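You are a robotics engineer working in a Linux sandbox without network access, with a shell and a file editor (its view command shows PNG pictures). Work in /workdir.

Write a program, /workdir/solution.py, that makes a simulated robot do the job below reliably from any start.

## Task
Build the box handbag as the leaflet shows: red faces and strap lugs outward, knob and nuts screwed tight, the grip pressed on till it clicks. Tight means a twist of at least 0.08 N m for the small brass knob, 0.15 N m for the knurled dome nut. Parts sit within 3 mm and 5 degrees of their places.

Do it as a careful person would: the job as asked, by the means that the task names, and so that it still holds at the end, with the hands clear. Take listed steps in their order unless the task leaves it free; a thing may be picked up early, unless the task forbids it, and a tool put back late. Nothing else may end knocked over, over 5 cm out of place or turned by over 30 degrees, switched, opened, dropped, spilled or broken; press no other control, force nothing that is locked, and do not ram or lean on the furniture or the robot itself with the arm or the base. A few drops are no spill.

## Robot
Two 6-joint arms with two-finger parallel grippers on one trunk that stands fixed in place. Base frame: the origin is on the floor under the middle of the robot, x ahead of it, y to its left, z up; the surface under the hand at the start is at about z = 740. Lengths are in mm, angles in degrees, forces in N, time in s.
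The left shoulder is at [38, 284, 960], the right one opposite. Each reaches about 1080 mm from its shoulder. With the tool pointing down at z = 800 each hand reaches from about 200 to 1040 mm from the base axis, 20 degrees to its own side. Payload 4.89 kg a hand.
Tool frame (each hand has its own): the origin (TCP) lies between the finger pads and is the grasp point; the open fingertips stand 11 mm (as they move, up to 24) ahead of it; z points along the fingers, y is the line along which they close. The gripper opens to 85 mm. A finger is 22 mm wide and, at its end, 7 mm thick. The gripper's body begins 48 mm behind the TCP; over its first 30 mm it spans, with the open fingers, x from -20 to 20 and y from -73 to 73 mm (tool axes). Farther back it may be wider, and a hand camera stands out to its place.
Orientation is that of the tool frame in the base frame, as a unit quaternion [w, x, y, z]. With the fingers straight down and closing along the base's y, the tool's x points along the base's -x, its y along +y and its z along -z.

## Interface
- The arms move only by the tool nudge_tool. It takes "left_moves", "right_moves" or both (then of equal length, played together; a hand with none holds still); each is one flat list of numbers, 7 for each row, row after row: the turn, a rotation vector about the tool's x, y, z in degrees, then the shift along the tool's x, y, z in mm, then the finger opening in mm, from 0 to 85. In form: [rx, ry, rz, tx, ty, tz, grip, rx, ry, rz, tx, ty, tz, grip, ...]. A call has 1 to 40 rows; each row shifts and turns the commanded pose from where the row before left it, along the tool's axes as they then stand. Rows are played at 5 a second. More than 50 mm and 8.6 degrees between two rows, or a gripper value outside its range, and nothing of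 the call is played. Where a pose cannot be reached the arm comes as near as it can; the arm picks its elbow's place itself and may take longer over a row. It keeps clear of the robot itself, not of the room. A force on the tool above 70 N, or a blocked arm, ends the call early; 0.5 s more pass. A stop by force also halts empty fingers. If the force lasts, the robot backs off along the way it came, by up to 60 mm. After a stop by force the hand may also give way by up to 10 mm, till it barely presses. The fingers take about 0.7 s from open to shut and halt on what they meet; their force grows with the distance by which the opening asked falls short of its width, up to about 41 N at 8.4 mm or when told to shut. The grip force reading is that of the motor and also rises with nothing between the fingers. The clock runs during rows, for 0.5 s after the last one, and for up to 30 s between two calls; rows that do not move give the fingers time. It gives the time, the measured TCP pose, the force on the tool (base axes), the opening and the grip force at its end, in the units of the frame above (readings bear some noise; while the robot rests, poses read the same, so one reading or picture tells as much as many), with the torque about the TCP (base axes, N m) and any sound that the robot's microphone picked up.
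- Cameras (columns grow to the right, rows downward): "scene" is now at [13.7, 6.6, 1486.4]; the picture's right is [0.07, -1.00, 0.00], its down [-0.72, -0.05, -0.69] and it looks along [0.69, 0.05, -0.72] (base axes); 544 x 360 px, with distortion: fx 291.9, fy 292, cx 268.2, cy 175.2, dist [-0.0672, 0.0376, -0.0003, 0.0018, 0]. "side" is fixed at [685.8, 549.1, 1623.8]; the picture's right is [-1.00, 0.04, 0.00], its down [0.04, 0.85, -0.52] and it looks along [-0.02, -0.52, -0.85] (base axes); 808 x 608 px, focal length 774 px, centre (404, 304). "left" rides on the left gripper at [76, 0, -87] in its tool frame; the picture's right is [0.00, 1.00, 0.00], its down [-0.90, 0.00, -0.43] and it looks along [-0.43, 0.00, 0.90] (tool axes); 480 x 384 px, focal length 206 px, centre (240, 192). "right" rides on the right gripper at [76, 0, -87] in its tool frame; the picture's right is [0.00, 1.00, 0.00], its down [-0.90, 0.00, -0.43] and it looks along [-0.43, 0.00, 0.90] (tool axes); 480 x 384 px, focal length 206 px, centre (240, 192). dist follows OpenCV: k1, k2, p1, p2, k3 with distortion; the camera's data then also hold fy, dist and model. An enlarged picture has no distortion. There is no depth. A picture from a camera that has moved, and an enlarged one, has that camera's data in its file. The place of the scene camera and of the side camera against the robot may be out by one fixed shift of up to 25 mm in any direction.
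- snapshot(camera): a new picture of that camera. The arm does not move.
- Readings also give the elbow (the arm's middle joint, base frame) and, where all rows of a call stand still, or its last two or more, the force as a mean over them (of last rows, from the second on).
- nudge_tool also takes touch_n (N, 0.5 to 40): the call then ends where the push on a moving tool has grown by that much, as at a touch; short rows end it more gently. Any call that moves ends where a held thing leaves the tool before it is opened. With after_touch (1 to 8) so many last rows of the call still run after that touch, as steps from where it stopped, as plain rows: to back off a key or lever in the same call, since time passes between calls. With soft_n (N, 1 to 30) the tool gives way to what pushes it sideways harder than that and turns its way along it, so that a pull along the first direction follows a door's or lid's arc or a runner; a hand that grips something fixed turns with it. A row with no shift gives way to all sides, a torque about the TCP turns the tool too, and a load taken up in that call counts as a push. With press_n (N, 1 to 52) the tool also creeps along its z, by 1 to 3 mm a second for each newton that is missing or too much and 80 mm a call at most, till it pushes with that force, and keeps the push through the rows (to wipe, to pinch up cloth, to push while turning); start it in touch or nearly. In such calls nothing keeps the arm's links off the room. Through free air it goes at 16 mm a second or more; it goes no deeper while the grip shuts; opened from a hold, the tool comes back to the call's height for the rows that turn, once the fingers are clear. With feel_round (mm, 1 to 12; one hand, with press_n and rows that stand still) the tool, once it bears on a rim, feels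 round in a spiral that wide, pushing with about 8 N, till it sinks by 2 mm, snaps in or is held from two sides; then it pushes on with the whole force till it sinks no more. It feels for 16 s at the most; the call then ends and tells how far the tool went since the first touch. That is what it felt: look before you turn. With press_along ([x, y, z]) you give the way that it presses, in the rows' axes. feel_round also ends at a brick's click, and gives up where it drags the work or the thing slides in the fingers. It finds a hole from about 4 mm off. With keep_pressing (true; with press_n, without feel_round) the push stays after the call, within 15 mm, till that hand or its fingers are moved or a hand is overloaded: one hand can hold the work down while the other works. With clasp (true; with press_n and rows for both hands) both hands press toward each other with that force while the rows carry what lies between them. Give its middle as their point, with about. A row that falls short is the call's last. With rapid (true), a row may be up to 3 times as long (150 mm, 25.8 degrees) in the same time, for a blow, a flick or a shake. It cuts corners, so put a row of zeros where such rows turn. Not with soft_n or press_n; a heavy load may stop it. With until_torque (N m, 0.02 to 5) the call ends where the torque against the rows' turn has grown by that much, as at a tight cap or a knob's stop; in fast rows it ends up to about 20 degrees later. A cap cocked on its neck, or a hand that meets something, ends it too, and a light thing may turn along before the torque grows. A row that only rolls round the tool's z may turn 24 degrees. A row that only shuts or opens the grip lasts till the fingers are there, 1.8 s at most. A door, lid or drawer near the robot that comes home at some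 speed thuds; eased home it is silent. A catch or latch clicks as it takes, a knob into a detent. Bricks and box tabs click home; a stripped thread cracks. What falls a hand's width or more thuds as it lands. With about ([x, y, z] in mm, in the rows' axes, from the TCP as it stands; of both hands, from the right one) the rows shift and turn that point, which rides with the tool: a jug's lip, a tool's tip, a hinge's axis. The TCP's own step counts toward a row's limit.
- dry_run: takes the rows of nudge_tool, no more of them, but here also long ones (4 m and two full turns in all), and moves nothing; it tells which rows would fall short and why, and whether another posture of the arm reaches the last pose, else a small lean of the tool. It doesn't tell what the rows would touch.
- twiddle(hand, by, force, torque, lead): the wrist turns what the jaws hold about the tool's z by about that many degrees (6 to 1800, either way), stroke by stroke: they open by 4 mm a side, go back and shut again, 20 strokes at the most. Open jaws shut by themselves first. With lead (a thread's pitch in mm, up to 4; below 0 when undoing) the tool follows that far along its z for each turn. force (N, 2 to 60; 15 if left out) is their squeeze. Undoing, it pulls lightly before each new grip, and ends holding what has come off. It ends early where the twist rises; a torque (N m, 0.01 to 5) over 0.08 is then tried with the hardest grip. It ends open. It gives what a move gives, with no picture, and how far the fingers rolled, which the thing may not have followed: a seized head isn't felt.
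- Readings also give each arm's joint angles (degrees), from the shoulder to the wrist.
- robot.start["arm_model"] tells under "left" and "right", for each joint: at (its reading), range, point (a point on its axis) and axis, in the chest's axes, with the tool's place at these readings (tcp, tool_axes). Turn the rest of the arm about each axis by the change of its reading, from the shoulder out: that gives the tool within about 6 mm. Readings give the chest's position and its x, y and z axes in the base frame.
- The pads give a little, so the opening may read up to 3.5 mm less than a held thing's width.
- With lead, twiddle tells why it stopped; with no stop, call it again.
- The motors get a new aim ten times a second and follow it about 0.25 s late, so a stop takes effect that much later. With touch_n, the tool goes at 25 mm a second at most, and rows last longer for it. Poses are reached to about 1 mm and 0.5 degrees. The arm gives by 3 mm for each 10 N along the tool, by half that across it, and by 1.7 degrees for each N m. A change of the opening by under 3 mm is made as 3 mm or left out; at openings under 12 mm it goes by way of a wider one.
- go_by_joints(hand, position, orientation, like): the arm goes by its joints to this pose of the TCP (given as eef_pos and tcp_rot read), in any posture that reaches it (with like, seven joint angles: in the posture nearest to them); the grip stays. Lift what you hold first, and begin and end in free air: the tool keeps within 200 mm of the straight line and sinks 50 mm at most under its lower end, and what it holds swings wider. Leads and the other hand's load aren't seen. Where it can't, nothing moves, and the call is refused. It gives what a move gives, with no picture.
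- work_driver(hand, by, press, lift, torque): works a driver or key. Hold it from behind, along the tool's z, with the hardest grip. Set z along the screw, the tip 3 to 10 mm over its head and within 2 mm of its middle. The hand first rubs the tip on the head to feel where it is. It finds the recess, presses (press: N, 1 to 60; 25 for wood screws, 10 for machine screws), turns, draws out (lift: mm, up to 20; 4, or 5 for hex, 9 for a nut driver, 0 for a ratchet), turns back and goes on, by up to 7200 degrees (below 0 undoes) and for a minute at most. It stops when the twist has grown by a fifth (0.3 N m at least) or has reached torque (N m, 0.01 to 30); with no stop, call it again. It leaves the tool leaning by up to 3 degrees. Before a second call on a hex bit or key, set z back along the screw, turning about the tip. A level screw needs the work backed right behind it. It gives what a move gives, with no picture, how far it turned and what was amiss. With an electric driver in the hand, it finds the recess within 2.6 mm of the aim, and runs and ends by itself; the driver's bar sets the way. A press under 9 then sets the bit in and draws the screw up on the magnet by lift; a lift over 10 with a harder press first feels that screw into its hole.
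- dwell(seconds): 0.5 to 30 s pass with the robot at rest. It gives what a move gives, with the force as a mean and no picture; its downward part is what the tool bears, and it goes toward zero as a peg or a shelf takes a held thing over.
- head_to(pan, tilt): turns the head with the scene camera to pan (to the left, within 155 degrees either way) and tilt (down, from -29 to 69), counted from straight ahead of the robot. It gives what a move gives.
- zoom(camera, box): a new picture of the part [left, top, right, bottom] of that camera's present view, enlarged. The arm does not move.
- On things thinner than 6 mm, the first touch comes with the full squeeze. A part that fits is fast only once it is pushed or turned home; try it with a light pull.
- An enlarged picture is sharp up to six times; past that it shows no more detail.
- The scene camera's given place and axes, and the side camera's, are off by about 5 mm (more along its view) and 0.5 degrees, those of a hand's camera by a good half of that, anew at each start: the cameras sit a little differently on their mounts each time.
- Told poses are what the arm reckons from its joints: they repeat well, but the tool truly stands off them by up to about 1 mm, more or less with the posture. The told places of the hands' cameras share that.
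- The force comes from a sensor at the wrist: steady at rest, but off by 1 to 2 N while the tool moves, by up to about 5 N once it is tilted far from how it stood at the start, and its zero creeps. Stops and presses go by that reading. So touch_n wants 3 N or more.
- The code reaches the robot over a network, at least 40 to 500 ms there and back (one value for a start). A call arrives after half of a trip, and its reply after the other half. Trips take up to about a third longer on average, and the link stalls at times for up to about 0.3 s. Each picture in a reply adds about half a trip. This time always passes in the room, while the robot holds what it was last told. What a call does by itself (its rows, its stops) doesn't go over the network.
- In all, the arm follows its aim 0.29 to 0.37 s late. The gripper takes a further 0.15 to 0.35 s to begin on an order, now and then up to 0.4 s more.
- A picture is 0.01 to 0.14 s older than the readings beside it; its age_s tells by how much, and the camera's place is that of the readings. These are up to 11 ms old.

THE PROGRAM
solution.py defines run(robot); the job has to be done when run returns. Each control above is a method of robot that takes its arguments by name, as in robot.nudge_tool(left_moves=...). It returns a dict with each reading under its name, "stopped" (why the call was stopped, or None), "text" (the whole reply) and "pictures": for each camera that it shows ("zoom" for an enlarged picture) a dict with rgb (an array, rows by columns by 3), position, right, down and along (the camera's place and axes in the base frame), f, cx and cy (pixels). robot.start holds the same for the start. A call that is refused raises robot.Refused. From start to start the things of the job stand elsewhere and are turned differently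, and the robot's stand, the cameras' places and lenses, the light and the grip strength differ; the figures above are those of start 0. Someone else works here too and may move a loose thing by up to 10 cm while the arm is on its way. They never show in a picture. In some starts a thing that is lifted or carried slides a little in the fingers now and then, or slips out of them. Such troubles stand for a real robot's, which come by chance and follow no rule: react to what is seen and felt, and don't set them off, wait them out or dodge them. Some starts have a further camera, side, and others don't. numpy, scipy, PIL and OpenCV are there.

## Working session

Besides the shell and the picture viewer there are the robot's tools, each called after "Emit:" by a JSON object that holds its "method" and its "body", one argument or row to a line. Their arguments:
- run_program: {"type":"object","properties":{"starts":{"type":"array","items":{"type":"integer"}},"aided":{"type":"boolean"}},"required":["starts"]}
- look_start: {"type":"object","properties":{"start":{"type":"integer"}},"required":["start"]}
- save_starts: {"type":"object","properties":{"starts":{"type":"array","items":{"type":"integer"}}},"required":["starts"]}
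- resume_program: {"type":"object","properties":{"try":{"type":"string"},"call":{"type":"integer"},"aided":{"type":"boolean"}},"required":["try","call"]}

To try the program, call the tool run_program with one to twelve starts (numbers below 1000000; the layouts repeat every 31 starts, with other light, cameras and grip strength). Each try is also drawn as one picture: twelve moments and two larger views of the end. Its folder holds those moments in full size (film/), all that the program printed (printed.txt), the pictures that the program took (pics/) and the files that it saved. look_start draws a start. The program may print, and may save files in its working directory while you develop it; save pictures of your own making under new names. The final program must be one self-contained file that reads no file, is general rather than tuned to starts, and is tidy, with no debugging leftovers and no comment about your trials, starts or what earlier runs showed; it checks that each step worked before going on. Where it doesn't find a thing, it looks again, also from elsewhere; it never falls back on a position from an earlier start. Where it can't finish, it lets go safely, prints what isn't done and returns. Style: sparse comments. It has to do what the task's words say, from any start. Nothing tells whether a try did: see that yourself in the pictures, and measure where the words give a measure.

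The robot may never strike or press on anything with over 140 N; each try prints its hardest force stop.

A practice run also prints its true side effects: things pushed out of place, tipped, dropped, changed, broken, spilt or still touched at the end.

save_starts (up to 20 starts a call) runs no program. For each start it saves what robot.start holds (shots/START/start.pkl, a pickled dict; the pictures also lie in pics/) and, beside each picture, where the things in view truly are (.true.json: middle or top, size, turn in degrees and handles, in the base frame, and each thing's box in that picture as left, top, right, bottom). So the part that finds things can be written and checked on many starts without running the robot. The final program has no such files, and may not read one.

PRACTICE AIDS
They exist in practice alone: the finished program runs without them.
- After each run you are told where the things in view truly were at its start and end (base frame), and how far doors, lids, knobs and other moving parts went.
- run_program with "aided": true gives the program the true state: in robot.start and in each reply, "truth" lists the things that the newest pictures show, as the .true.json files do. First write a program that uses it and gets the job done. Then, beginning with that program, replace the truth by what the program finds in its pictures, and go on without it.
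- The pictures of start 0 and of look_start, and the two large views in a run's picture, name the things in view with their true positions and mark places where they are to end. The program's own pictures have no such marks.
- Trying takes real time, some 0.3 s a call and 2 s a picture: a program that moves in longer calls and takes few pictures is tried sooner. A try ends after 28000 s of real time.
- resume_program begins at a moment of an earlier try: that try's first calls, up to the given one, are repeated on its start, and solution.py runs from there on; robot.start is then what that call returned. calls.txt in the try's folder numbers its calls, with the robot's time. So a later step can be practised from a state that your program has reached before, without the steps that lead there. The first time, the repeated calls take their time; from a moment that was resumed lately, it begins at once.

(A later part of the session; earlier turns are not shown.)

```bash
cd /workdir; wc -l dev/src/*.py; cat dev/src/40_finding.py
```

```text
   239 dev/src/10_geometry.py
   198 dev/src/20_shapes.py
   156 dev/src/30_vision.py
   258 dev/src/40_finding.py
   201 dev/src/50_arm.py
   331 dev/src/60_planning.py
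   610 dev/src/70_job.py
  1993 total


# ---------------------------------------------------------------- finding things

def find_board(view):
    """A rough pose of the board: the bluish rectangle with warmer wood all round it."""
    blueness = np.clip(np.log(view.tone[..., 2] / view.tone[..., 0]), -0.3, 0.3)
    blueness -= np.median(blueness)
    border = np.full((74, 160), -1, np.float32)
    border[4:-4, 4:-4], border[10:-10, 10:-10] = 0.75, 0
    border -= border.mean() * (border != 0) / (border != 0).mean()
    grid = 5.0 * np.stack([*np.meshgrid(np.arange(-180, 180), np.arange(-110, 110)), np.zeros((220, 360))], axis=-1)
    found = []
    for yaw in range(50, 131, 2):
        plane = frame((650, 0, TABLE_Z + BOARD_THICKNESS), (0, 0, yaw))
        flat = cv2.remap(blueness, view.project(apply(plane, grid))[0].astype(np.float32), None, cv2.INTER_LINEAR)
        _, score, _, (i, j) = cv2.minMaxLoc(cv2.matchTemplate(flat, border, cv2.TM_CCORR))
        found.append((score / (border > 0).sum(), plane @ frame(grid[j + 37, i + 80] - (2.5, 2.5, 0))))
    score, pose = max(found, key=lambda option: option[0])
    return [pose @ frame(turn=(0, 0, flip)) @ frame((0, -45, 0)) for flip in (0, 180)] if score > 0.05 else []


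# Brightness, warmth and pinkness of the materials (log scale): their means, then their spreads.
SHADES, SPREADS = np.array([[(-0.25, -0.28, 0.02), (0.25, 0.035, 0.025)], [(0.12, 0.28, -0.02), (0.25, 0.04, 0.03)],
                            [(-0.5, 0.33, 0.15), (0.42, 0.13, 0.04)], [(-0.45, 0.72, 0.72), (0.42, 0.16, 0.18)],
                            [(-0.05, 0.65, -0.31), (0.45, 0.16, 0.07)], [(-0.7, -0.07, 0.09), (0.42, 0.06, 0.04)],
                            [(0.55, -0.06, 0.06), (0.22, 0.06, 0.035)], [(-0.22, 0.125, -0.015), (0.3, 0.04, 0.03)]]).transpose(1, 0, 2)
SIDES = np.array([frame(turn=t) for t in ((0, 0, 0), (180, 0, 0), (90, 0, 0), (-90, 0, 0), (0, 90, 0), (0, -90, 0))])
FOUND = 0.7


class Sheet:
    """A view at half size, with the depth and the material that each pixel should show; no depth where that is unknown."""

    def __init__(self, view, known):
        self.view, self.size = view, view.size // 2
        small = cv2.resize(view.rgb, tuple(self.size.tolist()), interpolation=cv2.INTER_AREA)
        self.shades = np.float32(np.log(small + 12.0) @ np.array([(1 / 3, 1, 1), (1 / 3, 0, -2), (1 / 3, -1, 1)]))
        pixels = 2 * np.dstack(np.meshgrid(*map(np.arange, self.size))) + 0.5
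        self.rays = np.float32(np.dstack([(pixels - view.centre) / view.f, np.ones(small.shape[:2])]) @ view.pose[:3, :3].T)
        self.depth, self.material = np.full(small.shape[:2], np.inf, np.float32), np.full(small.shape[:2], -1, np.int8)
        for body in known + view.hands:
            self.draw(body)
        self.depth[self.material < 0] = 0

    def draw(self, body):
        back, blind = inv(body.pose), body in self.view.hands or body.kind == 'leaflet'
        for solid in body.shape.solids:
            pixels, scale = self.view.project(apply(body.pose, solid.points))
            behind = scale > self.view.f
            if behind.all():
                continue
            bounds = (pixels.min(axis=0) / 2 - 6, pixels.max(axis=0) / 2 + 6)
            low, high = ((0, 0), self.size) if behind.any() else np.clip(bounds, 0, self.size).astype(int)
            window = np.s_[low[1]:high[1], low[0]:high[0]]
            depth = solid.hit(apply(back, self.view.eye), apply(back, self.view.eye + self.rays[window]), 3.0 if blind else 0.3)
            nearer = depth < self.depth[window]
            self.depth[window][nearer] = 0 if blind else depth[nearer]
            self.material[window][nearer] = -1 if blind else solid.colour

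    def gains(self, points, colours):
        """Which points show, and how much (-1 to 1) their pixels speak for these materials and against the expected ones."""
        pixels, scale = self.view.project(points)
        i, j = np.moveaxis(np.clip(pixels / 2, 0, self.size - 1).astype(int), -1, 0)
        shown = self.view.inside(pixels) & (self.view.f / scale < self.depth[j, i] + 3)
        chance = self.chance[j, i, colours]
        usual = self.chance[j, i, self.material[j, i]] + 0.3 * (self.chance[j, i, MAT] + self.chance[j, i, PINE])
        return shown, (chance - usual) / (chance + usual + 1)


def hover(part, others):
    """How high a part is over what lies under it."""
    underside = part.shape.face[part.shape.normal @ part.pose[2, :3] < -0.5]
    points, eye, least = apply(part.pose, np.vstack([part.shape.corners, underside])), part.middle + 1e5 * Z, 99.0
    for body in others:
        if np.linalg.norm(body.middle - part.middle) < body.shape.radius + part.shape.radius + 20:
            back = inv(body.pose)
            for solid in body.shape.solids:
                heights = (solid.hit(apply(back, eye), apply(back, points), -0.5) - 1) * (eye[2] - points[:, 2]) - 0.5
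                least = min(least, heights[heights > -6 - 9 * (body.kind == 'table')].min(initial=least))
    return least


def squared(part):
    """The plainest of a part's poses that look the same: top up, and a round part's x level or along the base's y."""
    pose, middle = part.pose.copy(), frame(part.shape.middle)
    if pose[2, 2] < -0.3 and part.kind in INVERTIBLE or pose[2, 2] < -0.8 and part.kind == 'end':
        pose = pose @ middle @ frame(turn=(180, 0, 0)) @ inv(middle)
    if part.kind in ROUND:
        axis = pose[:3, 2].copy()
        x = unit(np.cross(axis, Z) if abs(axis[2]) < 0.87 else Y - axis * axis[1])
        pose[:3, :3] = np.array([x, np.cross(axis, x), axis]).T
    return pose


def settle(part, views, others, search=0, reaches=(3, 2, 1.2, 0.7, 0.4)):
    """Fits a part to pictures, flat on what bears it if that agrees; returns how likely it lies so."""
    agree = fit([part], views, others, search, reaches)
    axes = np.vstack([squared(part)[:3, :3].T, -squared(part)[:3, :3].T])
    up = axes[axes[:, 2].argmax()]
    flat = part.at(tipped(part.pose, up, Z, part.middle))
    if angle(up, Z) < 25 and abs(height := hover(flat, others)) < 8:
        flat.pose = raised(flat.pose, -height)
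        racked = part.kind in PANELS and abs(flat.pose[2, 2]) > 0.9
        axes = frame(flat.middle * (1, 1, 0) + (0, 0, flat.corners[:, 2].min()), turn_of(flat.pose) * racked)
        score = fit([flat], views, others, 0, reaches[1:], spread=(3, 3, 0, 3 * racked, 0, 3), axes=axes)
        if score > agree - 0.12 - 0.1 * racked:
            part.pose = flat.pose
            return score + 0.06 + 0.04 * (flat.pose[2, 2] > 0.9)
    return agree - 0.02 * np.clip(abs(hover(part, others)) - 1, 0, 10)


def look_alikes(part, kinds):
    """Bodies of these kinds in the place of a part, each way up and round."""
    middle = part.pose @ frame(part.shape.middle)
    turns = [(0, 0, 0), (180, 0, 0)] + [(0, 180, 0), (0, 0, 180)] * (part.kind not in ROUND + REVERSIBLE)
    turns += [(90, 0, 0), (-90, 0, 0)] * (part.kind in ROUND + ('grip',)) + [(0, 90, 0), (0, -90, 0)] * (part.kind in ROUND)
    return [Body(kind, middle @ frame(turn=turn) @ frame(-shape_of(kind).middle)) for kind in kinds for turn in turns]


class Finder:
    """Finds things in views as the poses at which their colours explain what the known things do not."""

    def __init__(self, views, known):
        self.views, self.known = views, list(known)
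        self.sheets, self.random = [Sheet(view, self.known) for view in views], np.random.default_rng()
        for camera in {view.camera for view in views}:
            sheets = [sheet for sheet in self.sheets if sheet.view.camera == camera]
            cast = np.median(np.vstack([s.shades[s.material == m][::7] - SHADES[m] for s in sheets for m in (MAT, PINE)]), axis=0)
            for sheet in sheets:
                off = (((sheet.shades - cast)[..., None, :] - SHADES) / SPREADS) ** 2
                sheet.chance = np.float32(np.exp(-0.5 * off.sum(axis=-1)) * 0.05 / SPREADS.prod(axis=1))

    def add(self, body):
        self.known.append(body)
        for sheet in self.sheets:
            sheet.draw(body)

    def rate(self, shape, poses, count=400, behind=()):
        """For poses: the mean gain over what shows of the shape, and how much shows, summed over the views."""
        turn = poses[:, :3, :3].transpose(0, 2, 1)
        points, normals = shape.face[:count] @ turn + poses[:, None, :3, 3], shape.normal[:count] @ turn
        gained, seen = np.zeros((2, len(poses)))
        for sheet in self.sheets:
            pixels, scale = sheet.view.project(points.mean(axis=1))
            near = sheet.view.inside(pixels, -shape.radius * np.minimum(scale, 5)[:, None])
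            if near.any():
                facing = np.maximum(np.einsum('nkd,nd->nk', normals[near], unit(sheet.view.eye - points[near].mean(axis=1))), 0)
                shown, gain = sheet.gains(points[near], shape.colour[:count])
                for body in behind:
                    shown &= ~body.hides(sheet.view.eye, points[near].reshape(-1, 3), 1).reshape(shown.shape)
                gained[near] += (facing * shown * gain).mean(axis=1)
                seen[near] += (facing * shown).mean(axis=1)
        return gained, seen

    def guesses(self, shape, count):
        """Random poses that bring a point of the shape onto a pixel of its colour that nothing explains."""
        eyes, rays, colours = [], [], []
        for sheet, colour in itertools.product(self.sheets, np.unique(shape.colour)):
            usual = np.take_along_axis(sheet.chance, sheet.material[..., None], axis=2)[..., 0]
            odd = (sheet.chance[..., colour] > 2 + 2 * usual) & (sheet.depth > 0)
            found = sheet.rays[cv2.erode(odd.astype(np.uint8), np.ones((2, 2))) > 0]
            rays.append(found)
            eyes.append(np.broadcast_to(sheet.view.eye, found.shape))
            colours.append(np.full(len(found), colour))
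        eyes, rays, colours = map(np.concatenate, (eyes, rays, colours))
        if not len(rays):
            return np.zeros((0, 4, 4))
        sample = self.random.integers(len(shape.face), size=count)
        pick = self.random.integers(len(rays), size=count)
        for colour in np.unique(colours):
            alike = shape.colour[sample] == colour
            pick[alike] = self.random.choice(np.flatnonzero(colours == colour), alike.sum())
        poses = SIDES[self.random.choice(6, count, p=[0.5] + [0.1] * 5)]
        poses[:, :3, :3] = Rotation.from_rotvec(self.random.uniform(0, 7, (count, 1)) * Z).as_matrix() @ poses[:, :3, :3]
        ground = TABLE_Z + self.random.choice([0, 0, 9, 9, 9, 17, 21, 115], count)
        anchor = np.einsum('nij,nj->ni', poses[:, :3, :3], shape.face[sample])
        height = ground + anchor[:, 2] - (poses[:, 2, :3] @ shape.corners.T).min(axis=1)
        poses[:, :3, 3] = eyes[pick] + rays[pick] * ((height - eyes[pick, 2]) / rays[pick, 2])[:, None] - anchor
        return poses

    def improve(self, shape, poses, reach, rounds=8):
        """Jiggles poses in ever smaller steps toward a higher gain; returns them, the best first."""
        for k in np.linspace(1, 0.12, rounds) ** 1.5:
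            steps = self.random.normal(size=(len(poses), 40, 6)) * (1, 1, 0.4, 0.6, 0.6, 1) * k * reach
            steps *= self.random.random(steps.shape) < 0.5
            steps[:, 0] = 0
            trials = np.repeat(poses[:, None], 40, axis=1).reshape(-1, 4, 4)
            middle, steps = trials[:, :3, :3] @ shape.middle + trials[:, :3, 3], steps.reshape(-1, 6)
            trials[:, :3, :3] = Rotation.from_rotvec(steps[:, 3:] * 1.5 / shape.radius).as_matrix() @ trials[:, :3, :3]
            trials[:, :3, 3] = middle + steps[:, :3] - trials[:, :3, :3] @ shape.middle
            score = self.score(shape, trials, int(60 / np.sqrt(k))).reshape(-1, 40)
            poses = trials.reshape(-1, 40, 4, 4)[np.arange(len(poses)), score.argmax(axis=1)]
        return poses[np.argsort(-self.score(shape, poses, 400))]

    def score(self, shape, poses, count):
        gained, seen = self.rate(shape, poses, count)
        return gained / np.sqrt(seen + 1)

    def search(self, shape):
        """Likely poses, the best first."""
        poses = self.guesses(shape, 5000)
        if not len(poses):
            return poses
        poses, kept = poses[np.argsort(-self.score(shape, poses, 50))], []
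        middles = poses[:, :3, :3] @ shape.middle + poses[:, :3, 3]
        for i in range(len(poses)):
            if len(kept) < 20 and (np.linalg.norm(middles[kept] - middles[i], axis=1) < shape.radius).sum() < 5:
                kept.append(i)
        return self.improve(shape, poses[kept], 3 + shape.radius / 8)

    def leaflet(self, board):
        """The leaflet, which stands on the table behind the board."""
        places = itertools.product(range(-400, 401, 20), range(-400, -110, 15), range(-130, -49, 5))
        poses = np.array([board @ frame((x, y, -BOARD_THICKNESS), (0, 0, yaw)) for x, y, yaw in places])
        leaflet = Body('leaflet', poses[self.score(shape_of('leaflet'), poses, 150).argmax()])
        fit([leaflet], self.views, self.known, search=20, reaches=(10, 6, 4, 2), spread=(20, 20, 0, 0, 0, 5))
        return leaflet

    def judge(self, part, neighbours=()):
        """Settles a part; returns how well its edges and its colours then agree with the views."""
        views = [v for v in self.views if v.inside(v.project(part.middle)[0], -part.shape.radius)]
        agree = settle(part, views, self.known + list(neighbours), 6 * (part.shape.radius > 40), (3, 1.8, 1.1, 0.7))
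        gained, seen = self.rate(part.shape, part.pose[None], behind=neighbours)
        return (agree + 0.5 * gained[0] / (seen[0] + 0.1)) * min(1, 0.4 + gained[0] / 0.4)

    def hidden(self, part):
        return self.rate(part.shape, part.pose[None])[1][0] < 0.25

    def find(self, kinds, hints=()):
        """A part of the first kind, or of the others, which look like it; None if none shows."""
        shape, places = shape_of(kinds[0]), []
        for pose in self.search(shape):
            if all(gap(pose @ frame(shape.middle), T @ frame(shape.middle))[0] > shape.radius / 2 for T in places):
                places.append(pose)
        parts = [Body(kinds[0], pose) for pose in (*places[:4], *hints)]
        if not parts:
            return None
        part = max(parts, key=self.judge)
        parts = look_alikes(part, kinds)
        parts += [b.at(self.improve(b.shape, b.pose[None], 3 + shape.radius / 12)[0]) for b in parts]
        score, part = max(((self.judge(b), b) for b in parts), key=lambda option: option[0])
        return part if score > FOUND else None

    def racked(self, kinds, board):
        """The panels of these kinds that stand in the rack."""
        slots = [board @ frame((RACK_X, y, 0)) for y in RACK_YS]
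        best = [(0, Body('pocket', slot)) for slot in slots]
        for _ in range(2):
            options = []
            for k, slot in enumerate(slots):
                neighbours = [b for i, (_, b) in enumerate(best) if b and i != k]
                panels = [[Body(kind, slot @ frame(turn=(0, 0, yaw))) for yaw in (0, 180)] for kind in kinds]
                options.append([max(((self.judge(b, neighbours), b) for b in pair), key=lambda o: o[0]) for pair in panels])
                options[-1] += [(FOUND, None)] * 3
            best = max(([row[i] for row, i in zip(options, order)] for order in itertools.permutations(range(len(kinds) + 3), 3)),
                       key=lambda choice: sum(score for score, _ in choice))
        return [b for _, b in best if b]
```

```bash
cd /workdir; sed -n 1,420p dev/src/70_job.py
```

```text
# ---------------------------------------------------------------- the job

# Places (from the bag's middle, y toward the arm's side) and turns from which a hand looks over the table.
STATIONS = [[(-130, 190, 300, 0), (-10, 280, 300, -75), (-100, 330, 300, 60)],
            [(70, 60, 290, 0), (-170, 40, 260, 150), (60, 330, 260, -30)],
            [(-30, 120, 280, -90), (-20, 380, 260, 120), (-150, 200, 240, -120)]]


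def refit(trial, views, others, axes):
    return fit([trial], views, others, reaches=(2.5, 1.5, 0.8, 0.4, 0.3), spread=(3, 1, 3, 0.5, 5, 1), axes=axes)


def next_offset(misses):
    """The likeliest sideways offset of an opening, given the offsets at which it was missed and by how much at least."""
    grid = np.array(list(itertools.product(np.arange(-3, 3.1, 0.15), repeat=2)))
    chance = 1 / (1 + (grid ** 2).sum(axis=1) / 0.9 ** 2) ** 2
    for offset, window, trust in misses:
        chance *= 1 - trust * np.exp(-(np.linalg.norm(grid - offset, axis=1) / (1.15 * window)) ** 4)
    return grid[chance.argmax()]


class Job(Bench):
    def __init__(self, robot):
        super().__init__([Arm(robot, 'left'), Arm(robot, 'right')])
        self.robot, self.head = robot, Head(robot)

    # ------------------------------------------------------------ getting about

    def carry(self, arm, goal):
        arm.go(*route(arm, goal, self.things(arm.load) + self.other(arm).bulk()), step=25 if arm.load else 40)

    def park(self, arm):
        goal = pointing((380, arm.side * 410, 1100))
        if gap(arm.pose, goal)[0] > 20:
            self.carry(arm, goal)

    def park_both(self):
        for arm in self.arms:
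            self.park(arm)

    def travel(self, arm, goal):
        self.park(self.other(arm))
        self.carry(arm, goal)

    # ------------------------------------------------------------ looking

    def find_bag(self):
        """Finds the board and the bag's base on it, and learns how the cameras sit on their mounts."""
        for turn in (None, (0, 48), (25, 48), (-25, 48)):
            self.park_both()
            if turn:
                self.head.turn(*turn)
            view = self.head.zoom([0, 0, *self.head.lens['size']], self.bulk())
            if not (guesses := find_board(view)):
                continue
            self.set_board(guesses[0])
            views = [view for arm in self.arms for view in self.overview(arm)]
            options = dict(search=40, reaches=(10, 6, 4, 3), spread=(30, 30, 0, 0, 0, 3))
            boards = [Body('board', pose) for pose in guesses]
            agree = [fit([board], views, **options) for board in boards]
            if max(agree) > 0.3:
                self.set_board(boards[np.argmax(agree)].pose)
                self.set_board(rigid(sum(self.calibrate(arm, views) for arm in self.arms[::-1]) / 2))
                self.park_both()
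                self.calibrate_head()
                return views
        raise Trouble('the board with the base was not found')

    def calibrate(self, arm, views):
        """Looks at a rod from many sides, to learn how the hand's camera sits on its mount and where the bag stands."""
        views, rod = [v for v in views if v.camera == arm.name], apply(self.base.pose, (arm.side * ROD_X, 0, 0))
        for yaw, lean in ((-90, (0, 0, 0)), (0, (0, -25, 0)), (0, (0, 12, 0)), (60, (25 * arm.side, 0, 0)),
                          (90, (0, 0, 0)), (150, (0, 0, 0))):
            pose = pointing(rod + 60 * Z, arm.side * yaw, lean) @ frame((-35, 0, -135))
            if room(arm, pose, 85, self.things()) > 12:
                self.travel(arm, pose)
                views += [arm.look(rod + box((-40, 40), (-40, 40), (0, ROD_TOP)), 5),
                          arm.look(apply(self.base.pose, box((-130, 130), (-60, 60), (0,))), 5)]
        marks = [Body(kind, self.base.pose) for kind in ('board', 'base', 'tips')]
        options = dict(spread=(20, 20, 0, 0, 0, 3), cameras={arm.name: (4, 4, 4, 0.4, 0.4, 0.4)})
        fit(marks[:2], views, search=12, reaches=(2.5, 1.5, 1), **options)
        marks[2].pose = marks[0].pose
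        fit(marks, views, search=3, reaches=(1, 0.6, 0.4, 0.3), pads=True, **options)
        arm.fix = views[0].fix
        return marks[0].pose

    def calibrate_head(self):
        views = [self.head.look(apply(self.base.pose, box(xs, (-120, 210), (0, ROD_TOP))), 5, self.bulk())
                 for xs in ((-380, -100), (-140, 140), (100, 380))]
        marks = [Body(kind, self.base.pose) for kind in ('board', 'base', 'tips')]
        options = dict(spread=(0,) * 6, cameras={'scene': (15, 15, 15, 0.5, 0.5, 0.5)})
        fit(marks[:2], views, search=30, reaches=(8, 5, 3, 2, 1.2), **options)
        fit(marks, views, reaches=(2, 1.2, 0.7, 0.5), **options)
        self.head.fix = views[0].fix

    def bulk(self):
        return [body for arm in self.arms for body in arm.bulk()]

    def overview(self, arm, stations=STATIONS[0]):
        """Pictures of the arm's side of the table."""
        views = []
        for x, y, z, yaw in stations:
            pose = pointing(self.base.pose[:3, 3] + (x, arm.side * y, z), arm.side * yaw)
            if room(arm, pose, 85, self.things()) > 12:
                arm.asked = 85.0
                self.travel(arm, pose)
                views += arm.sweep()
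        return views

    def head_views(self):
        """Pictures of the table from the head."""
        self.park_both()
        return [self.head.look(apply(self.base.pose, box((x, x + 330), (y, y + 240), (0, 60))), 10, self.bulk())
                for x in (-495, -165, 165) for y in (-230, 10)]

    def from_afar(self, points, margin, marks):
        """A picture from the head, with its camera's place trimmed to the marks in it."""
        view = self.head.look(points, margin, self.bulk())
        fit([b.at(b.pose) for b in marks], [view], self.loose, search=3, reaches=(1.5, 1, 0.6), spread=(0,) * 6,
            cameras={'scene': (2, 2, 0, 0, 0, 0)})
        return view

    def survey(self, views=()):
        """Checks where the loose parts lie and looks for the missing ones, from more sides as long as some are."""
        views, self.loose = list(views), [part for part in self.loose if not part.lost]
        for k, stations in enumerate(STATIONS):
            if k or not views:
                views += [view for arm in self.arms for view in self.overview(arm, stations)]
            if not k:
                views += self.head_views()
            finder = Finder(views, [b for b in (self.table, self.board, self.leaflet, *self.bag) if b])
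            if not self.leaflet:
                self.leaflet = finder.leaflet(self.board.pose)
                finder.add(self.leaflet)
            self.take_stock(finder)
            if not self.missing():
                break
        for part in self.loose:
            part.pose = squared(part)

    def take_stock(self, finder):
        seen = [part.at(part.pose) for part in self.loose]
        scores = [finder.judge(part, [b for b in self.loose if b is not old]) for part, old in zip(seen, self.loose)]
        self.loose = [part if score > FOUND else old for part, old, score in zip(seen, self.loose, scores)
                      if score > FOUND or finder.hidden(old)]
        for part in self.loose:
            finder.add(part)
        if panels := [kind for kind in self.missing() if kind in PANELS]:
            for part in finder.racked(panels, self.board.pose):
                self.loose.append(part)
                finder.add(part)
        seat, failed = next(seat for seat in self.seats if not seat.body), []
        while kinds := [kind for kind in self.missing() if failed.count(kind) < 2]:
            alike = {kind for group in (PANELS, SCREWED) if kinds[0] in group for kind in group if kind in kinds[1:]}
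            hints = [raised(self.place_of(seat), h) for h in np.linspace(0, seat.entry, 4) if seat.kind == kinds[0]]
            if part := finder.find([kinds[0], *alike - {kinds[0]}], hints):
                self.loose.append(part)
                finder.add(part)
            else:
                failed.append(kinds[0])

    def inspect(self, arm, part, tool, opening):
        """Measures a part from two places, the last of them right behind the tool pose; True unless it lay otherwise."""
        views, arm.asked = [], float(opening)
        aside = [tool @ frame((x, y, -110)) for x, y in ((-80, 50), (-80, -50), (0, 80), (0, -80), (-80, 0))]
        aside = [T for T in aside if room(arm, T, opening, self.things()) > 12][:1]
        for pose in aside + [backed(tool, 65)]:
            self.travel(arm, pose)
            views.append(arm.look(part.corners, 12))
        if part.kind in PANELS:
            views.append(self.from_afar(part.corners, 40, [self.board]))
        options = look_alikes(part, [part.kind])[:1 if part.kind in PANELS + ('top',) else None]
        scores = [settle(option, views, self.things(part), 8) + 0.08 * (option is options[0]) for option in options]
        if max(scores) < 0.58:
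            part.lost = True
            raise Trouble(f'the {part.kind} is not where it was')
        before, part.pose = part.at(part.pose), squared(options[np.argmax(scores)])
        return np.linalg.norm(part.middle - before.middle) < 8 and gap(part.pose, before.pose)[1] < 10

    def measure_hold(self, arm, afar=None):
        """Measures how the load sits in the fingers; with a view from afar, also whether it has slid."""
        part = arm.load
        close = arm.look(np.vstack([part.corners, part.corners - 8 * Z]), 5)
        part.pose = arm.pose @ arm.hold
        sideways = (1, 0, 0.5 * (part.kind in ('end', 'rim')), 0, 1 * (part.kind not in ROUND))
        options = dict(others=self.bag, reaches=(1.5, 1, 0.6, 0.4, 0.3), axes=arm.pose)
        if afar:
            agree = fit([part], [close, afar], spread=(2, *sideways), **options)
            unslid = part.at(part.pose)
            for slide, pitch in itertools.product((0, 3, 6, 9, 13), (0, -4, 4, -9, 9)) if part.shape.radius > 25 else ():
                trial = part.at(raised(arm.pose @ frame(turn=(0, pitch, 0)) @ arm.hold, -slide))
                score = refit(trial, [close, afar], self.bag, arm.pose)
                if score > agree + 0.04 and (unslid.corners - trial.corners)[:, 2].max() > 3:
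                    agree, part.pose = score, trial.pose
        agree = fit([part], [close], spread=(0 if afar else 2, *sideways), **options)
        arm.hold = inv(arm.pose) @ part.pose
        return agree

    # ------------------------------------------------------------ taking and putting down

    def close_on(self, arm, part, grasp):
        tool, opening = part.pose @ grasp.approach, arm.asked
        arm.go(backed(tool, 30))
        arrived = arm.move(tool, step=5, touch_n=5) or gap(arm.pose, tool)[0] < 3
        if arrived:
            arm.fingers(grasp.width - 10)
        if not arrived or abs(arm.opening - grasp.width + 0.7) > 2.5:
            arm.fingers(opening)
            arm.go(backed(arm.pose, 50), step=15)
            raise Trouble(f'the fingers missed the {part.kind}')
        arm.load, arm.grasp, hold = part, grasp, inv(arm.pose) @ part.pose
        hold = frame((0, -apply(inv(arm.pose), tool[:3, 3])[1], 0)) @ hold
        arm.hold = tipped(hold, hold[:3, :3] @ grasp.pose[:3, 1], Y, (0, 0, fingertip(grasp.width) - 5))

    def take(self, arm, part, grasp, opening, lift=30):
        self.failed.append((arm, part.pose @ grasp.approach))
        if not self.inspect(arm, part, part.pose @ grasp.approach, opening):
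            raise Rethink
        self.close_on(arm, part, grasp)
        self.failed.pop()
        self.measure_hold(arm)
        arm.go(raised(arm.pose, lift), step=12)

    def let_go(self, arm, gap=8):
        arm.load = None
        arm.fingers(arm.grasp.width + gap)

    def put_down(self, arm, pose):
        part, tool = arm.load, pose @ inv(arm.hold)
        self.carry(arm, raised(tool, 35))
        arm.move(raised(tool, -3), step=2.5, rest=0, touch_n=4)
        arm.move(raised(arm.pose, 0.6))
        self.let_go(arm, 9)
        part.pose = pose
        arm.go(backed(arm.pose, 60), step=15)

    def push(self, arm, tool, shift):
        arm.asked = 0.0
        self.travel(arm, backed(tool, 65))
        arm.go(backed(tool, 30))
        if arm.move(tool, step=5, touch_n=5):
            arm.move(frame(shift) @ tool, step=4, touch_n=8)
        arm.go(backed(arm.pose, 65), step=15)

    def hand_over(self, giver, grasp, pose):
        taker, part = self.other(giver), giver.load
        self.carry(giver, pose @ inv(giver.hold))
        taker.asked = min(grasp.width + 16, 85.0)
        self.carry(taker, backed(part.pose @ grasp.pose, 65))
        views = [arm.look(part.corners, 12) for arm in self.arms]
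        for view in views:
            view.hands = [arm.hand() for arm in self.arms]
        fit([part], views, search=6)
        self.close_on(taker, part, grasp)
        self.let_go(giver, 12)
        giver.go(backed(giver.pose, 60), step=15)
        self.park(giver)
        self.measure_hold(taker)

    # ------------------------------------------------------------ setting in

    def place_of(self, seat):
        """Where a part has to go, as the parts that guide it now stand."""
        guides = [s for s in self.seats if s.kind == seat.guide]
        places = [s.body.pose @ inv(s.pose) @ seat.pose for s in guides] or [self.base.pose @ seat.pose]
        if len(places) == 1:
            return places[0]
        ends = [apply(s.body.pose @ inv(s.pose), (s.pose[0, 3] * 80 / ROD_X, *seat.pose[1:3, 3])) for s in guides]
        along = ends[0] - ends[1]
        return frame(np.mean(ends, axis=0), (0, 0, np.degrees(np.arctan2(along[1], along[0])))) @ frame(turn=turn_of(seat.pose))

    def sight(self, arm, seat):
        """By how much the bag appears shifted to this arm, in its present posture."""
        pose, eye, length = self.place_of(seat), (arm.pose @ arm.mount)[:3, 3], arm.load.shape.size[0]
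        reach = 0 if length < 60 else ROD_X if seat.guide == 'tips' else length / 2
        spot = min(apply(pose, [(x, 0, seat.entry) for x in (-reach, reach)]), key=lambda p: np.linalg.norm(p - eye))
        view = arm.look(spot + box((-15, 15), (-15, 15), (-25, 0)), 12)
        view.hands.append(arm.load)
        guides = [b for b in self.bag if b.kind == seat.guide] or [Body('tips', self.base.pose), self.base]
        seen = [b.at(b.pose) for b in guides]
        fit(seen, [view], [b for b in self.bag if b not in guides], search=3, reaches=(1.2, 0.7, 0.4, 0.3), spread=(2, 2, 0, 0, 0, 0))
        return seen[0].pose @ inv(guides[0].pose)

    def aim_at(self, arm, seat):
        """Brings the load beside its seat and looks at both; returns where the seat appears to this arm."""
        part = arm.load
        aside = (-45, 0, 0) if part.shape.size[0] < 60 and seat.kind != 'grip' else (0, 45, 0)
        over = raised(self.place_of(seat), seat.entry + 22) @ inv(arm.hold)
        self.carry(arm, next((T for T in (over @ frame(aside), over @ frame((0, -45, 0)))
                              if room(arm, T, arm.opening, self.things(part), load=[part.at(T @ arm.hold)]) > 11), over))
        shift = self.sight(arm, seat)
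        marks = [b.at(shift @ b.pose) for b in [Body('tips', self.base.pose), *self.bag]]
        self.measure_hold(arm, self.from_afar(np.vstack([part.corners, self.base.corners]), 10, marks))
        return shift @ self.place_of(seat)

    def lower(self, arm, pose, seat):
        """Lowers the load toward a pose till something bears it; returns how high it then stands over that pose.

        A panel goes into its slots one corner first. Long parts are lowered more gently, as they turn in the fingers."""
        tool = pose @ inv(arm.hold)
        step, force = (1.1, 3.5) if arm.load.shape.size[0] > 100 else (1.8, 6)
        if seat.kind in PANELS and arm.pose[2, 3] - tool[2, 3] > seat.entry:
            tilted = [raised(pose, seat.entry + h) @ frame((82 + x, 0, 0), (0, pitch, 0)) @ frame((-82, 0, 0)) @ inv(arm.hold)
                      for x, h, pitch in ((-1.4, 3, 3), (-1.4, -4.5, 3), (0.8, -4.5, 3), (0.8, -5, 0))]
            arm.move(tilted[0], step=5)
            if not arm.move(*tilted[1:], step=step, turn=0.4, rest=0, touch_n=force):
                return seat.entry
        gentle = seat.entry - 15 * (seat.kind not in PANELS)
        for floor, step, force in ((seat.entry + 3, 5, 6), (gentle, step, force), (6, 5, 7), (-3, 2, 6)):
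            goal = raised(tool, max(floor, -3))
            if goal[2, 3] < arm.pose[2, 3] - 1 and not arm.move(goal, step=step, rest=0, touch_n=force):
                break
        return arm.pose[2, 3] - tool[2, 3]

    def set_in(self, arm, seat):
        """Lowers the load into its seat, lifting it and trying a little aside where it catches."""
        home = {'end': 3.5, 'top': 3.4, 'knob': 5.6, 'nut': 7.6, 'grip': 99}.get(seat.kind, 7)
        misses = []
        for _ in range(4):
            pose, offset = self.aim_at(arm, seat), next_offset(misses)
            arm.go(frame((*offset, seat.entry + 14)) @ pose @ inv(arm.hold), step=15)
            for _ in range(3 if seat.kind in PANELS else 8):
                left = self.lower(arm, frame((*offset, 0)) @ pose, seat)
                sunk = self.twist(arm, -56, 3) if seat.kind in SCREWED else 0
                if left - sunk < home or sunk > 0.4 and left < seat.entry + 1.5:
                    return
                at_entry = left > seat.entry - 4
                misses.append((offset if seat.kind in PANELS else (arm.load.pose - pose)[:2, 3], 1.3 if at_entry else 0.5, 0.93))
                offset = next_offset(misses)
                arm.move(raised(arm.pose, 5 if at_entry else 2), frame((*offset, left + 4)) @ pose @ inv(arm.hold), step=3)
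            arm.go(raised(arm.pose, seat.entry + 12 - left), step=8)
            misses = [(offset, window, 0.6) for offset, window, _ in misses]
        raise Trouble(f'the {seat.kind} did not go in')

    def twist(self, arm, turn, force):
        """Turns the load about its own axis while pressing it down; returns how far it sank."""
        axis, start = frame(arm.hold[:3, 3]), arm.pose[2, 3]
        arm.play([axis @ frame(turn=(0, 0, 8 * np.sign(turn))) @ inv(axis)] * (abs(turn) // 8), press_n=force)
        return start - arm.pose[2, 3]

    def screw(self, arm, seat):
        """Starts the load on its thread, then turns it till the twist says twice that it is tight.

        A nut is turned in short strokes, which keep the knuckles off the handle."""
        torque, pitch, stroke = (0.12, 0.8, 360) if seat.kind == 'knob' else (0.22, 1.0, 110)
        arm.load, width, stops = None, arm.grasp.width, 0
        self.twist(arm, 112, 4)
        upright = self.place_of(seat) @ arm.grasp.pose
        upright[:3, 3] = (*(arm.pose @ arm.hold)[:2, 3], self.place_of(seat)[2, 3] + 3.5 + fingertip(width))
        self.let_go(arm)
        for _ in range(4400 // stroke):
            arm.roll_to(upright @ frame(turn=(0, 0, -55)))
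            arm.read(self.robot.twiddle(hand=arm.name, by=stroke, force=15, torque=torque, lead=pitch))
            arm.aim, stops = arm.pose, (stops + 1) * ('torque asked' in arm.said)
            if stops == 2 or 'on nothing' in arm.said or arm.opening < width - 2:
                break
        seat.fast = stops == 2
        arm.roll_to(upright)

    def snap(self, arm, seat):
        """Presses the load on, ever harder, till it clicks; with the fingertips from above if the pads slide on it."""
        def press(forces):
            start = arm.pose[2, 3]
            for force in forces:
                if not seat.fast and start - arm.pose[2, 3] < 6:
                    arm.play([np.eye(4)] * 6, press_n=force)
                    seat.fast = 'snap' in arm.said or 'click' in arm.said

        arm.load = None
        press((15, 21, 26, 31, 36))
        if not seat.fast:
            self.let_go(arm)
            arm.go(raised(arm.pose, 35), step=10)
            arm.fingers(0)
            arm.move(raised(arm.pose, -30), step=2, rest=0, touch_n=5)
            press((25, 35, 45, 52))
            arm.go(raised(arm.pose, 10), step=5)

    def fasten(self, arm, seat):
        """Screws or presses the load home if it needs that, lets it go and checks it."""
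        part = arm.load
        try:
            if seat.kind in SCREWED:
                self.screw(arm, seat)
            elif seat.kind == 'grip':
                self.snap(arm, seat)
        finally:
            self.let_go(arm)
        part.pose = self.place_of(seat)
        arm.go(raised(arm.pose, 60), step=15)
        self.verify(arm, seat, part)

    def mount(self, arm, seat, pose):
        seat.pose = pose
        self.set_in(arm, seat)
        self.fasten(arm, seat)

    def verify(self, arm, seat, part):
        """Looks whether a part sits, and where the bag now stands: the base has play in its jig, each part on its rods."""
        top = max(body.corners[:, 2].max() for body in self.bag + [part])
        centre = self.base.pose[:3, 3] * (1, 1, 0) + (0, 0, top + 60)
        poses = [pointing(centre, yaw) @ frame((x, 0, 0)) for x in (-40, 0, 30) for yaw in (0, 180)]
        self.travel(arm, next((T for T in poses if room(arm, T, arm.opening, self.things()) > 12), arm.pose))
        views = [arm.look(apply(self.base.pose, box((x - 30, x + 30), (-30, 30), (80, ROD_TOP))), 5) for x in (-ROD_X, ROD_X)]
        views.append(arm.look(part.corners, 8))
        for guides in ([self.base, Body('tips', self.base.pose)], self.bag):
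            marks, others = [b.at(b.pose) for b in guides], [b for b in self.bag if b not in guides] + [part]
            if fit(marks, views, others, search=3, reaches=(1.2, 0.7, 0.4, 0.3), spread=(2, 2, 0, 0, 0, 1)) > 0.55:
                motion = marks[0].pose @ inv(self.base.pose)
                for body in self.bag + [part]:
                    body.pose = rigid(motion @ body.pose)
                break
        afar = self.from_afar(np.vstack([part.corners, self.base.corners]), 10, self.bag)
        if not self.seated(seat, part, views + [afar]):
            raise Trouble(f'the {part.kind} does not sit in its place')
        for body in [part] + [s.body for s in self.seats if s.kind == 'end' and s.body and not self.seats[5].body]:
            fit([body], views, self.things(), reaches=(1.2, 0.7, 0.4, 0.3), spread=(1, 1, 0, 0, 0, 2))
        for lug in [s for s in self.seats if s.kind == 'lug' and s.body and abs(self.swing(s, views)[0]) > 2.2]:
```

```bash
cd /workdir; sed -n 420,610p dev/src/70_job.py
```

```text
        for lug in [s for s in self.seats if s.kind == 'lug' and s.body and abs(self.swing(s, views)[0]) > 2.2]:
            self.straighten(lug)

    def swing(self, seat, views):
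        """By how much a lug has swung round on its rod, and by how much the rod appears shifted."""
        place = self.place_of(seat)
        trials = [seat.body.at(place @ frame(turn=(0, 0, yaw))) for yaw in (0, -10, 10, -22, 22, -36, 36)]
        scores = [fit([b], views, self.things(seat.body), reaches=(2.5, 1.5, 0.8, 0.5, 0.3), spread=(0.5, 0.5, 0, 0, 2, 8), axes=b.pose)
                  - 0.05 * (b is not trials[0]) for b in trials]
        pose = trials[np.argmax(scores)].pose
        return turn_of(inv(place) @ pose)[2], np.clip(pose[:3, 3] - place[:3, 3], -1.5, 1.5)

    def straighten(self, seat):
        """Turns a lug back into line by pinching its outer end."""
        tool = self.place_of(seat) @ Grasp(-Y, 22, np.array((24, 0, 2)), -Z, 5, 0).pose
        arm = max(self.arms, key=lambda arm: (reaches(arm, tool, self.things()), arm.side * seat.pose[0, 3]))
        for _ in range(4):
            arm.asked = 56.0
            self.travel(arm, backed(tool, 65))
            turn, shift = self.swing(seat, [arm.look(seat.body.corners, 12)])
            if abs(turn) < 1.8:
                return
            arm.go(backed(frame(shift) @ tool, 40))
            if arm.move(frame(shift) @ tool, step=5, touch_n=5):
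                arm.fingers(12)
                arm.fingers(34)
            arm.go(backed(arm.pose, 65), step=15)
        raise Trouble('a lug stands askew')

    def seated(self, seat, part, views):
        """Counts a part as built in if the views show it in its seat."""
        trials = [part.at(raised(self.place_of(seat), h)) for h in (0, 4, 8)]
        scores = [fit([b], views, self.things(part), reaches=(2, 1.2, 0.7, 0.5), spread=(2, 2, 2, 2, 2, 2)) for b in trials]
        if max(scores) > 0.4 and self.sits(trials[np.argmax(scores + np.array([0.08, 0, 0]))], seat, 2.8, 6) and seat.fast:
            self.count_in(part, seat)
        return bool(seat.body)

    def sits(self, part, seat, height, turn):
        """Whether a part stands over its seat, no higher and no more turned than that."""
        offset = inv(self.place_of(seat) @ inv(seat.pose)) @ part.pose
        middle = apply(offset, part.shape.middle) - apply(seat.pose, part.shape.middle)
        turned = angle(offset[:3, 2], Z) if part.kind in ROUND else min(gap(offset, pose)[1] for pose in seat.poses)
        return np.hypot(*middle[:2]) < 3.5 and -3 < middle[2] < height and turned < turn + 7 * (part.kind == 'lug')

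    def count_in(self, part, seat):
        self.loose.remove(part)
        seat.body, part.pose = part, self.place_of(seat)

    # ------------------------------------------------------------ what to do next

    def onward(self, arm, grasp, part, seat):
        """The step that sets a held part in, or puts it down ready for that."""
        if (pose := self.seat_for(arm, grasp, part, seat)) is not None:
            return partial(self.mount, arm, seat, pose)
        if grasp.toward[2] < -0.7 and part.kind not in PANELS:
            pose = self.place_for(arm, grasp, part, Z, lambda: self.way_in(part, seat, self.things(part)))
            return None if pose is None else partial(self.put_down, arm, pose)
        return None

    def passes(self, arm, grasp, part, seat):
        """Steps by which the other arm takes a held part over and goes on with it."""
        holding = [gripper(backed(grasp.pose, d), min(grasp.width + 12, 85)) for d in (0, 40)]
        choice = [g for g in grasps_of(part.kind) if (g.upright or g.toward[2] < -0.7 and part.kind not in PANELS)
                  and 60 < angle(g.toward, grasp.toward) < 136]
        for taken in sorted(choice, key=lambda g: g.cost + 10 * (not g.upright) + abs(angle(g.toward, grasp.toward) - 90) / 10):
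            if (clearance([gripper(backed(taken.pose, d), min(taken.width + 16, 85)) for d in (0, 40)], holding) > 9
                    and (pose := self.meeting(arm, grasp, taken, part)) is not None
                    and (step := self.onward(self.other(arm), taken, part, seat))):
                return [partial(self.hand_over, arm, taken, pose), step]
        return None

    def plan(self, part, seat, things, detours=2):
        """Steps that bring a part into its seat, or at least nearer to lying ready for that."""
        def ways(wanted, count):
            for arm, grasp, opening in itertools.islice(self.takes(part, wanted, things), count):
                yield arm, grasp, partial(self.take, arm, part, grasp, opening)

        if way := self.way_in(part, seat, things):
            arm, grasp, opening, pose = way
            return [partial(self.take, arm, part, grasp, opening), partial(self.mount, arm, seat, pose)]
        for arm, grasp, take in ways(lambda g: g.toward[2] < -0.7 and part.kind not in PANELS, 40):
            if step := self.onward(arm, grasp, part, seat):
                return [take, step]
        for arm, grasp, take in ways(lambda g: part.shape.radius > 70, 16):
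            if steps := self.passes(arm, grasp, part, seat):
                return [take, *steps]
        for depth, wanted in itertools.product(range(detours), (lambda g: abs(g.toward[2]) < 0.72, lambda g: g.toward[2] > 0.72)):
            for arm, grasp, take in ways(wanted, 2 * detours):
                ahead = partial(self.plan, part, seat, self.things(part), depth)
                if (pose := self.place_for(arm, grasp, part, grasp.upside(part.kind), ahead, 3 - depth)) is not None:
                    return [take, partial(self.put_down, arm, pose)]
        return None

    def clear_way(self, part, seat):
        """Steps that move a neighbour aside which keeps the hands from a part."""
        near = [b for b in self.loose if b is not part and b.kind not in PANELS and clearance([part], [b], 90) < 90]
        for body in sorted(near, key=lambda b: clearance([part], [b], 90)):
            if self.plan(part, seat, self.things(part, body)) and not self.burdens(body):
                for arm, grasp, opening in itertools.islice(self.takes(body, None, self.things(body)), 20):
                    if (pose := self.place_for(arm, grasp, body, grasp.upside(body.kind))) is not None:
                        return [partial(self.take, arm, body, grasp, opening), partial(self.put_down, arm, pose)]
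        return None

    def rescue(self, part):
        """Steps that bring a part out into the open by whatever grasp there is, or else by pushing."""
        sides = (resting_side(part.kind, part.pose[2, :3]), part.pose[2, :3])
        for arm, grasp, opening in itertools.islice(self.takes(part, None, self.things(part), odd_grasps(part.kind)), 30):
            for up in (sides[0], grasp.upside(part.kind), sides[1]):
                if (pose := self.place_for(arm, grasp, part, up)) is not None:
                    return [partial(self.take, arm, part, grasp, opening), partial(self.put_down, arm, pose)]
        return next(([partial(self.push, *way), self.survey] for way in self.pushes(part)), None)

    def burdens(self, part):
        """Loose parts that lie on this one."""
        lifted = [part.at(raised(part.pose, h)) for h in (5, 10, 20)]
        return [b for b in self.loose if b is not part and clearance(lifted, [b]) < min(-1.5, clearance([part], [b]) - 0.5)]

    def refasten(self, part, seat):
        """Steps for a part that has caught on its seat: lifting it would lift the bag."""
        seat.pose = min(seat.poses, key=lambda pose: gap(self.base.pose @ pose, part.pose)[1])
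        for arm, grasp, opening in self.takes(part, lambda g: g.upright and abs(g.pose[1, 1]) > 0.99, self.things(part)):
            if abs(arm.solve(part.pose @ grasp.pose)[5]) < 110:
                back = [partial(self.twist, arm, -56, 3)] * (seat.kind in SCREWED)
                return [partial(self.take, arm, part, grasp, opening, 0), *back, partial(self.fasten, arm, seat)]
        return None

    def advance(self, seat):
        """Does the next thing toward filling a seat."""
        parts = sorted((p for p in self.loose if p.kind == seat.kind), key=lambda p: gap(p.pose, self.place_of(seat))[0])
        if not parts:
            raise Trouble(f'the {seat.kind} was not found')
        if seat.fast and self.sits(parts[0], seat, 2, 5):
            return self.count_in(parts[0], seat)
        plans = itertools.chain((self.plan(p, seat, self.things(p)) for p in parts if not self.burdens(p)),
                                (self.clear_way(p, seat) for p in parts),
                                (self.rescue(b) for p in parts for b in [*self.burdens(p), p]))
        if seat.kind in FASTENED and self.sits(parts[0], seat, seat.entry + 2, 20):
            plans = [self.refasten(parts[0], seat)]
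        steps = next(filter(None, plans), None)
        if not steps:
            raise Trouble(f'found no way to take the {seat.kind}')
        for step in steps:
            step()

    def free_hands(self):
        """Puts down what the hands hold."""
        for arm in filter(lambda arm: arm.load, self.arms):
            part = arm.load
            pose = self.place_for(arm, arm.grasp, part, arm.grasp.upside(part.kind))
            try:
                if pose is not None:
                    self.put_down(arm, pose)
            except Trouble as trouble:
                print(trouble)
            if arm.load:
                arm.move(raised(arm.pose, TABLE_Z - part.corners[:, 2].min()), step=4, touch_n=5)
                self.let_go(arm)
                arm.move(backed(arm.pose, 60), step=15)

    def build(self):
        self.survey(self.find_bag())
        for seat in self.seats:
            lost = False
            for _ in range(14):
                try:
                    if lost:
                        self.free_hands()
                        self.survey()
                    lost = False
                    if not seat.body:
                        self.advance(seat)
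                except Rethink:
                    pass
                except (Trouble, self.robot.Refused) as trouble:
                    print(trouble)
                    lost = True
                if seat.body:
                    break
            else:
                raise Trouble(f'gave up on the {seat.kind}')


def run(robot):
    job = Job(robot)
    for task in (job.build, job.free_hands, job.park_both):
        try:
            task()
        except (Trouble, robot.Refused) as trouble:
            print(trouble)
    undone = [seat.kind for seat in job.seats if not seat.body]
    print('Not done: ' + ', '.join(undone) if undone else 'The handbag is built.')
```

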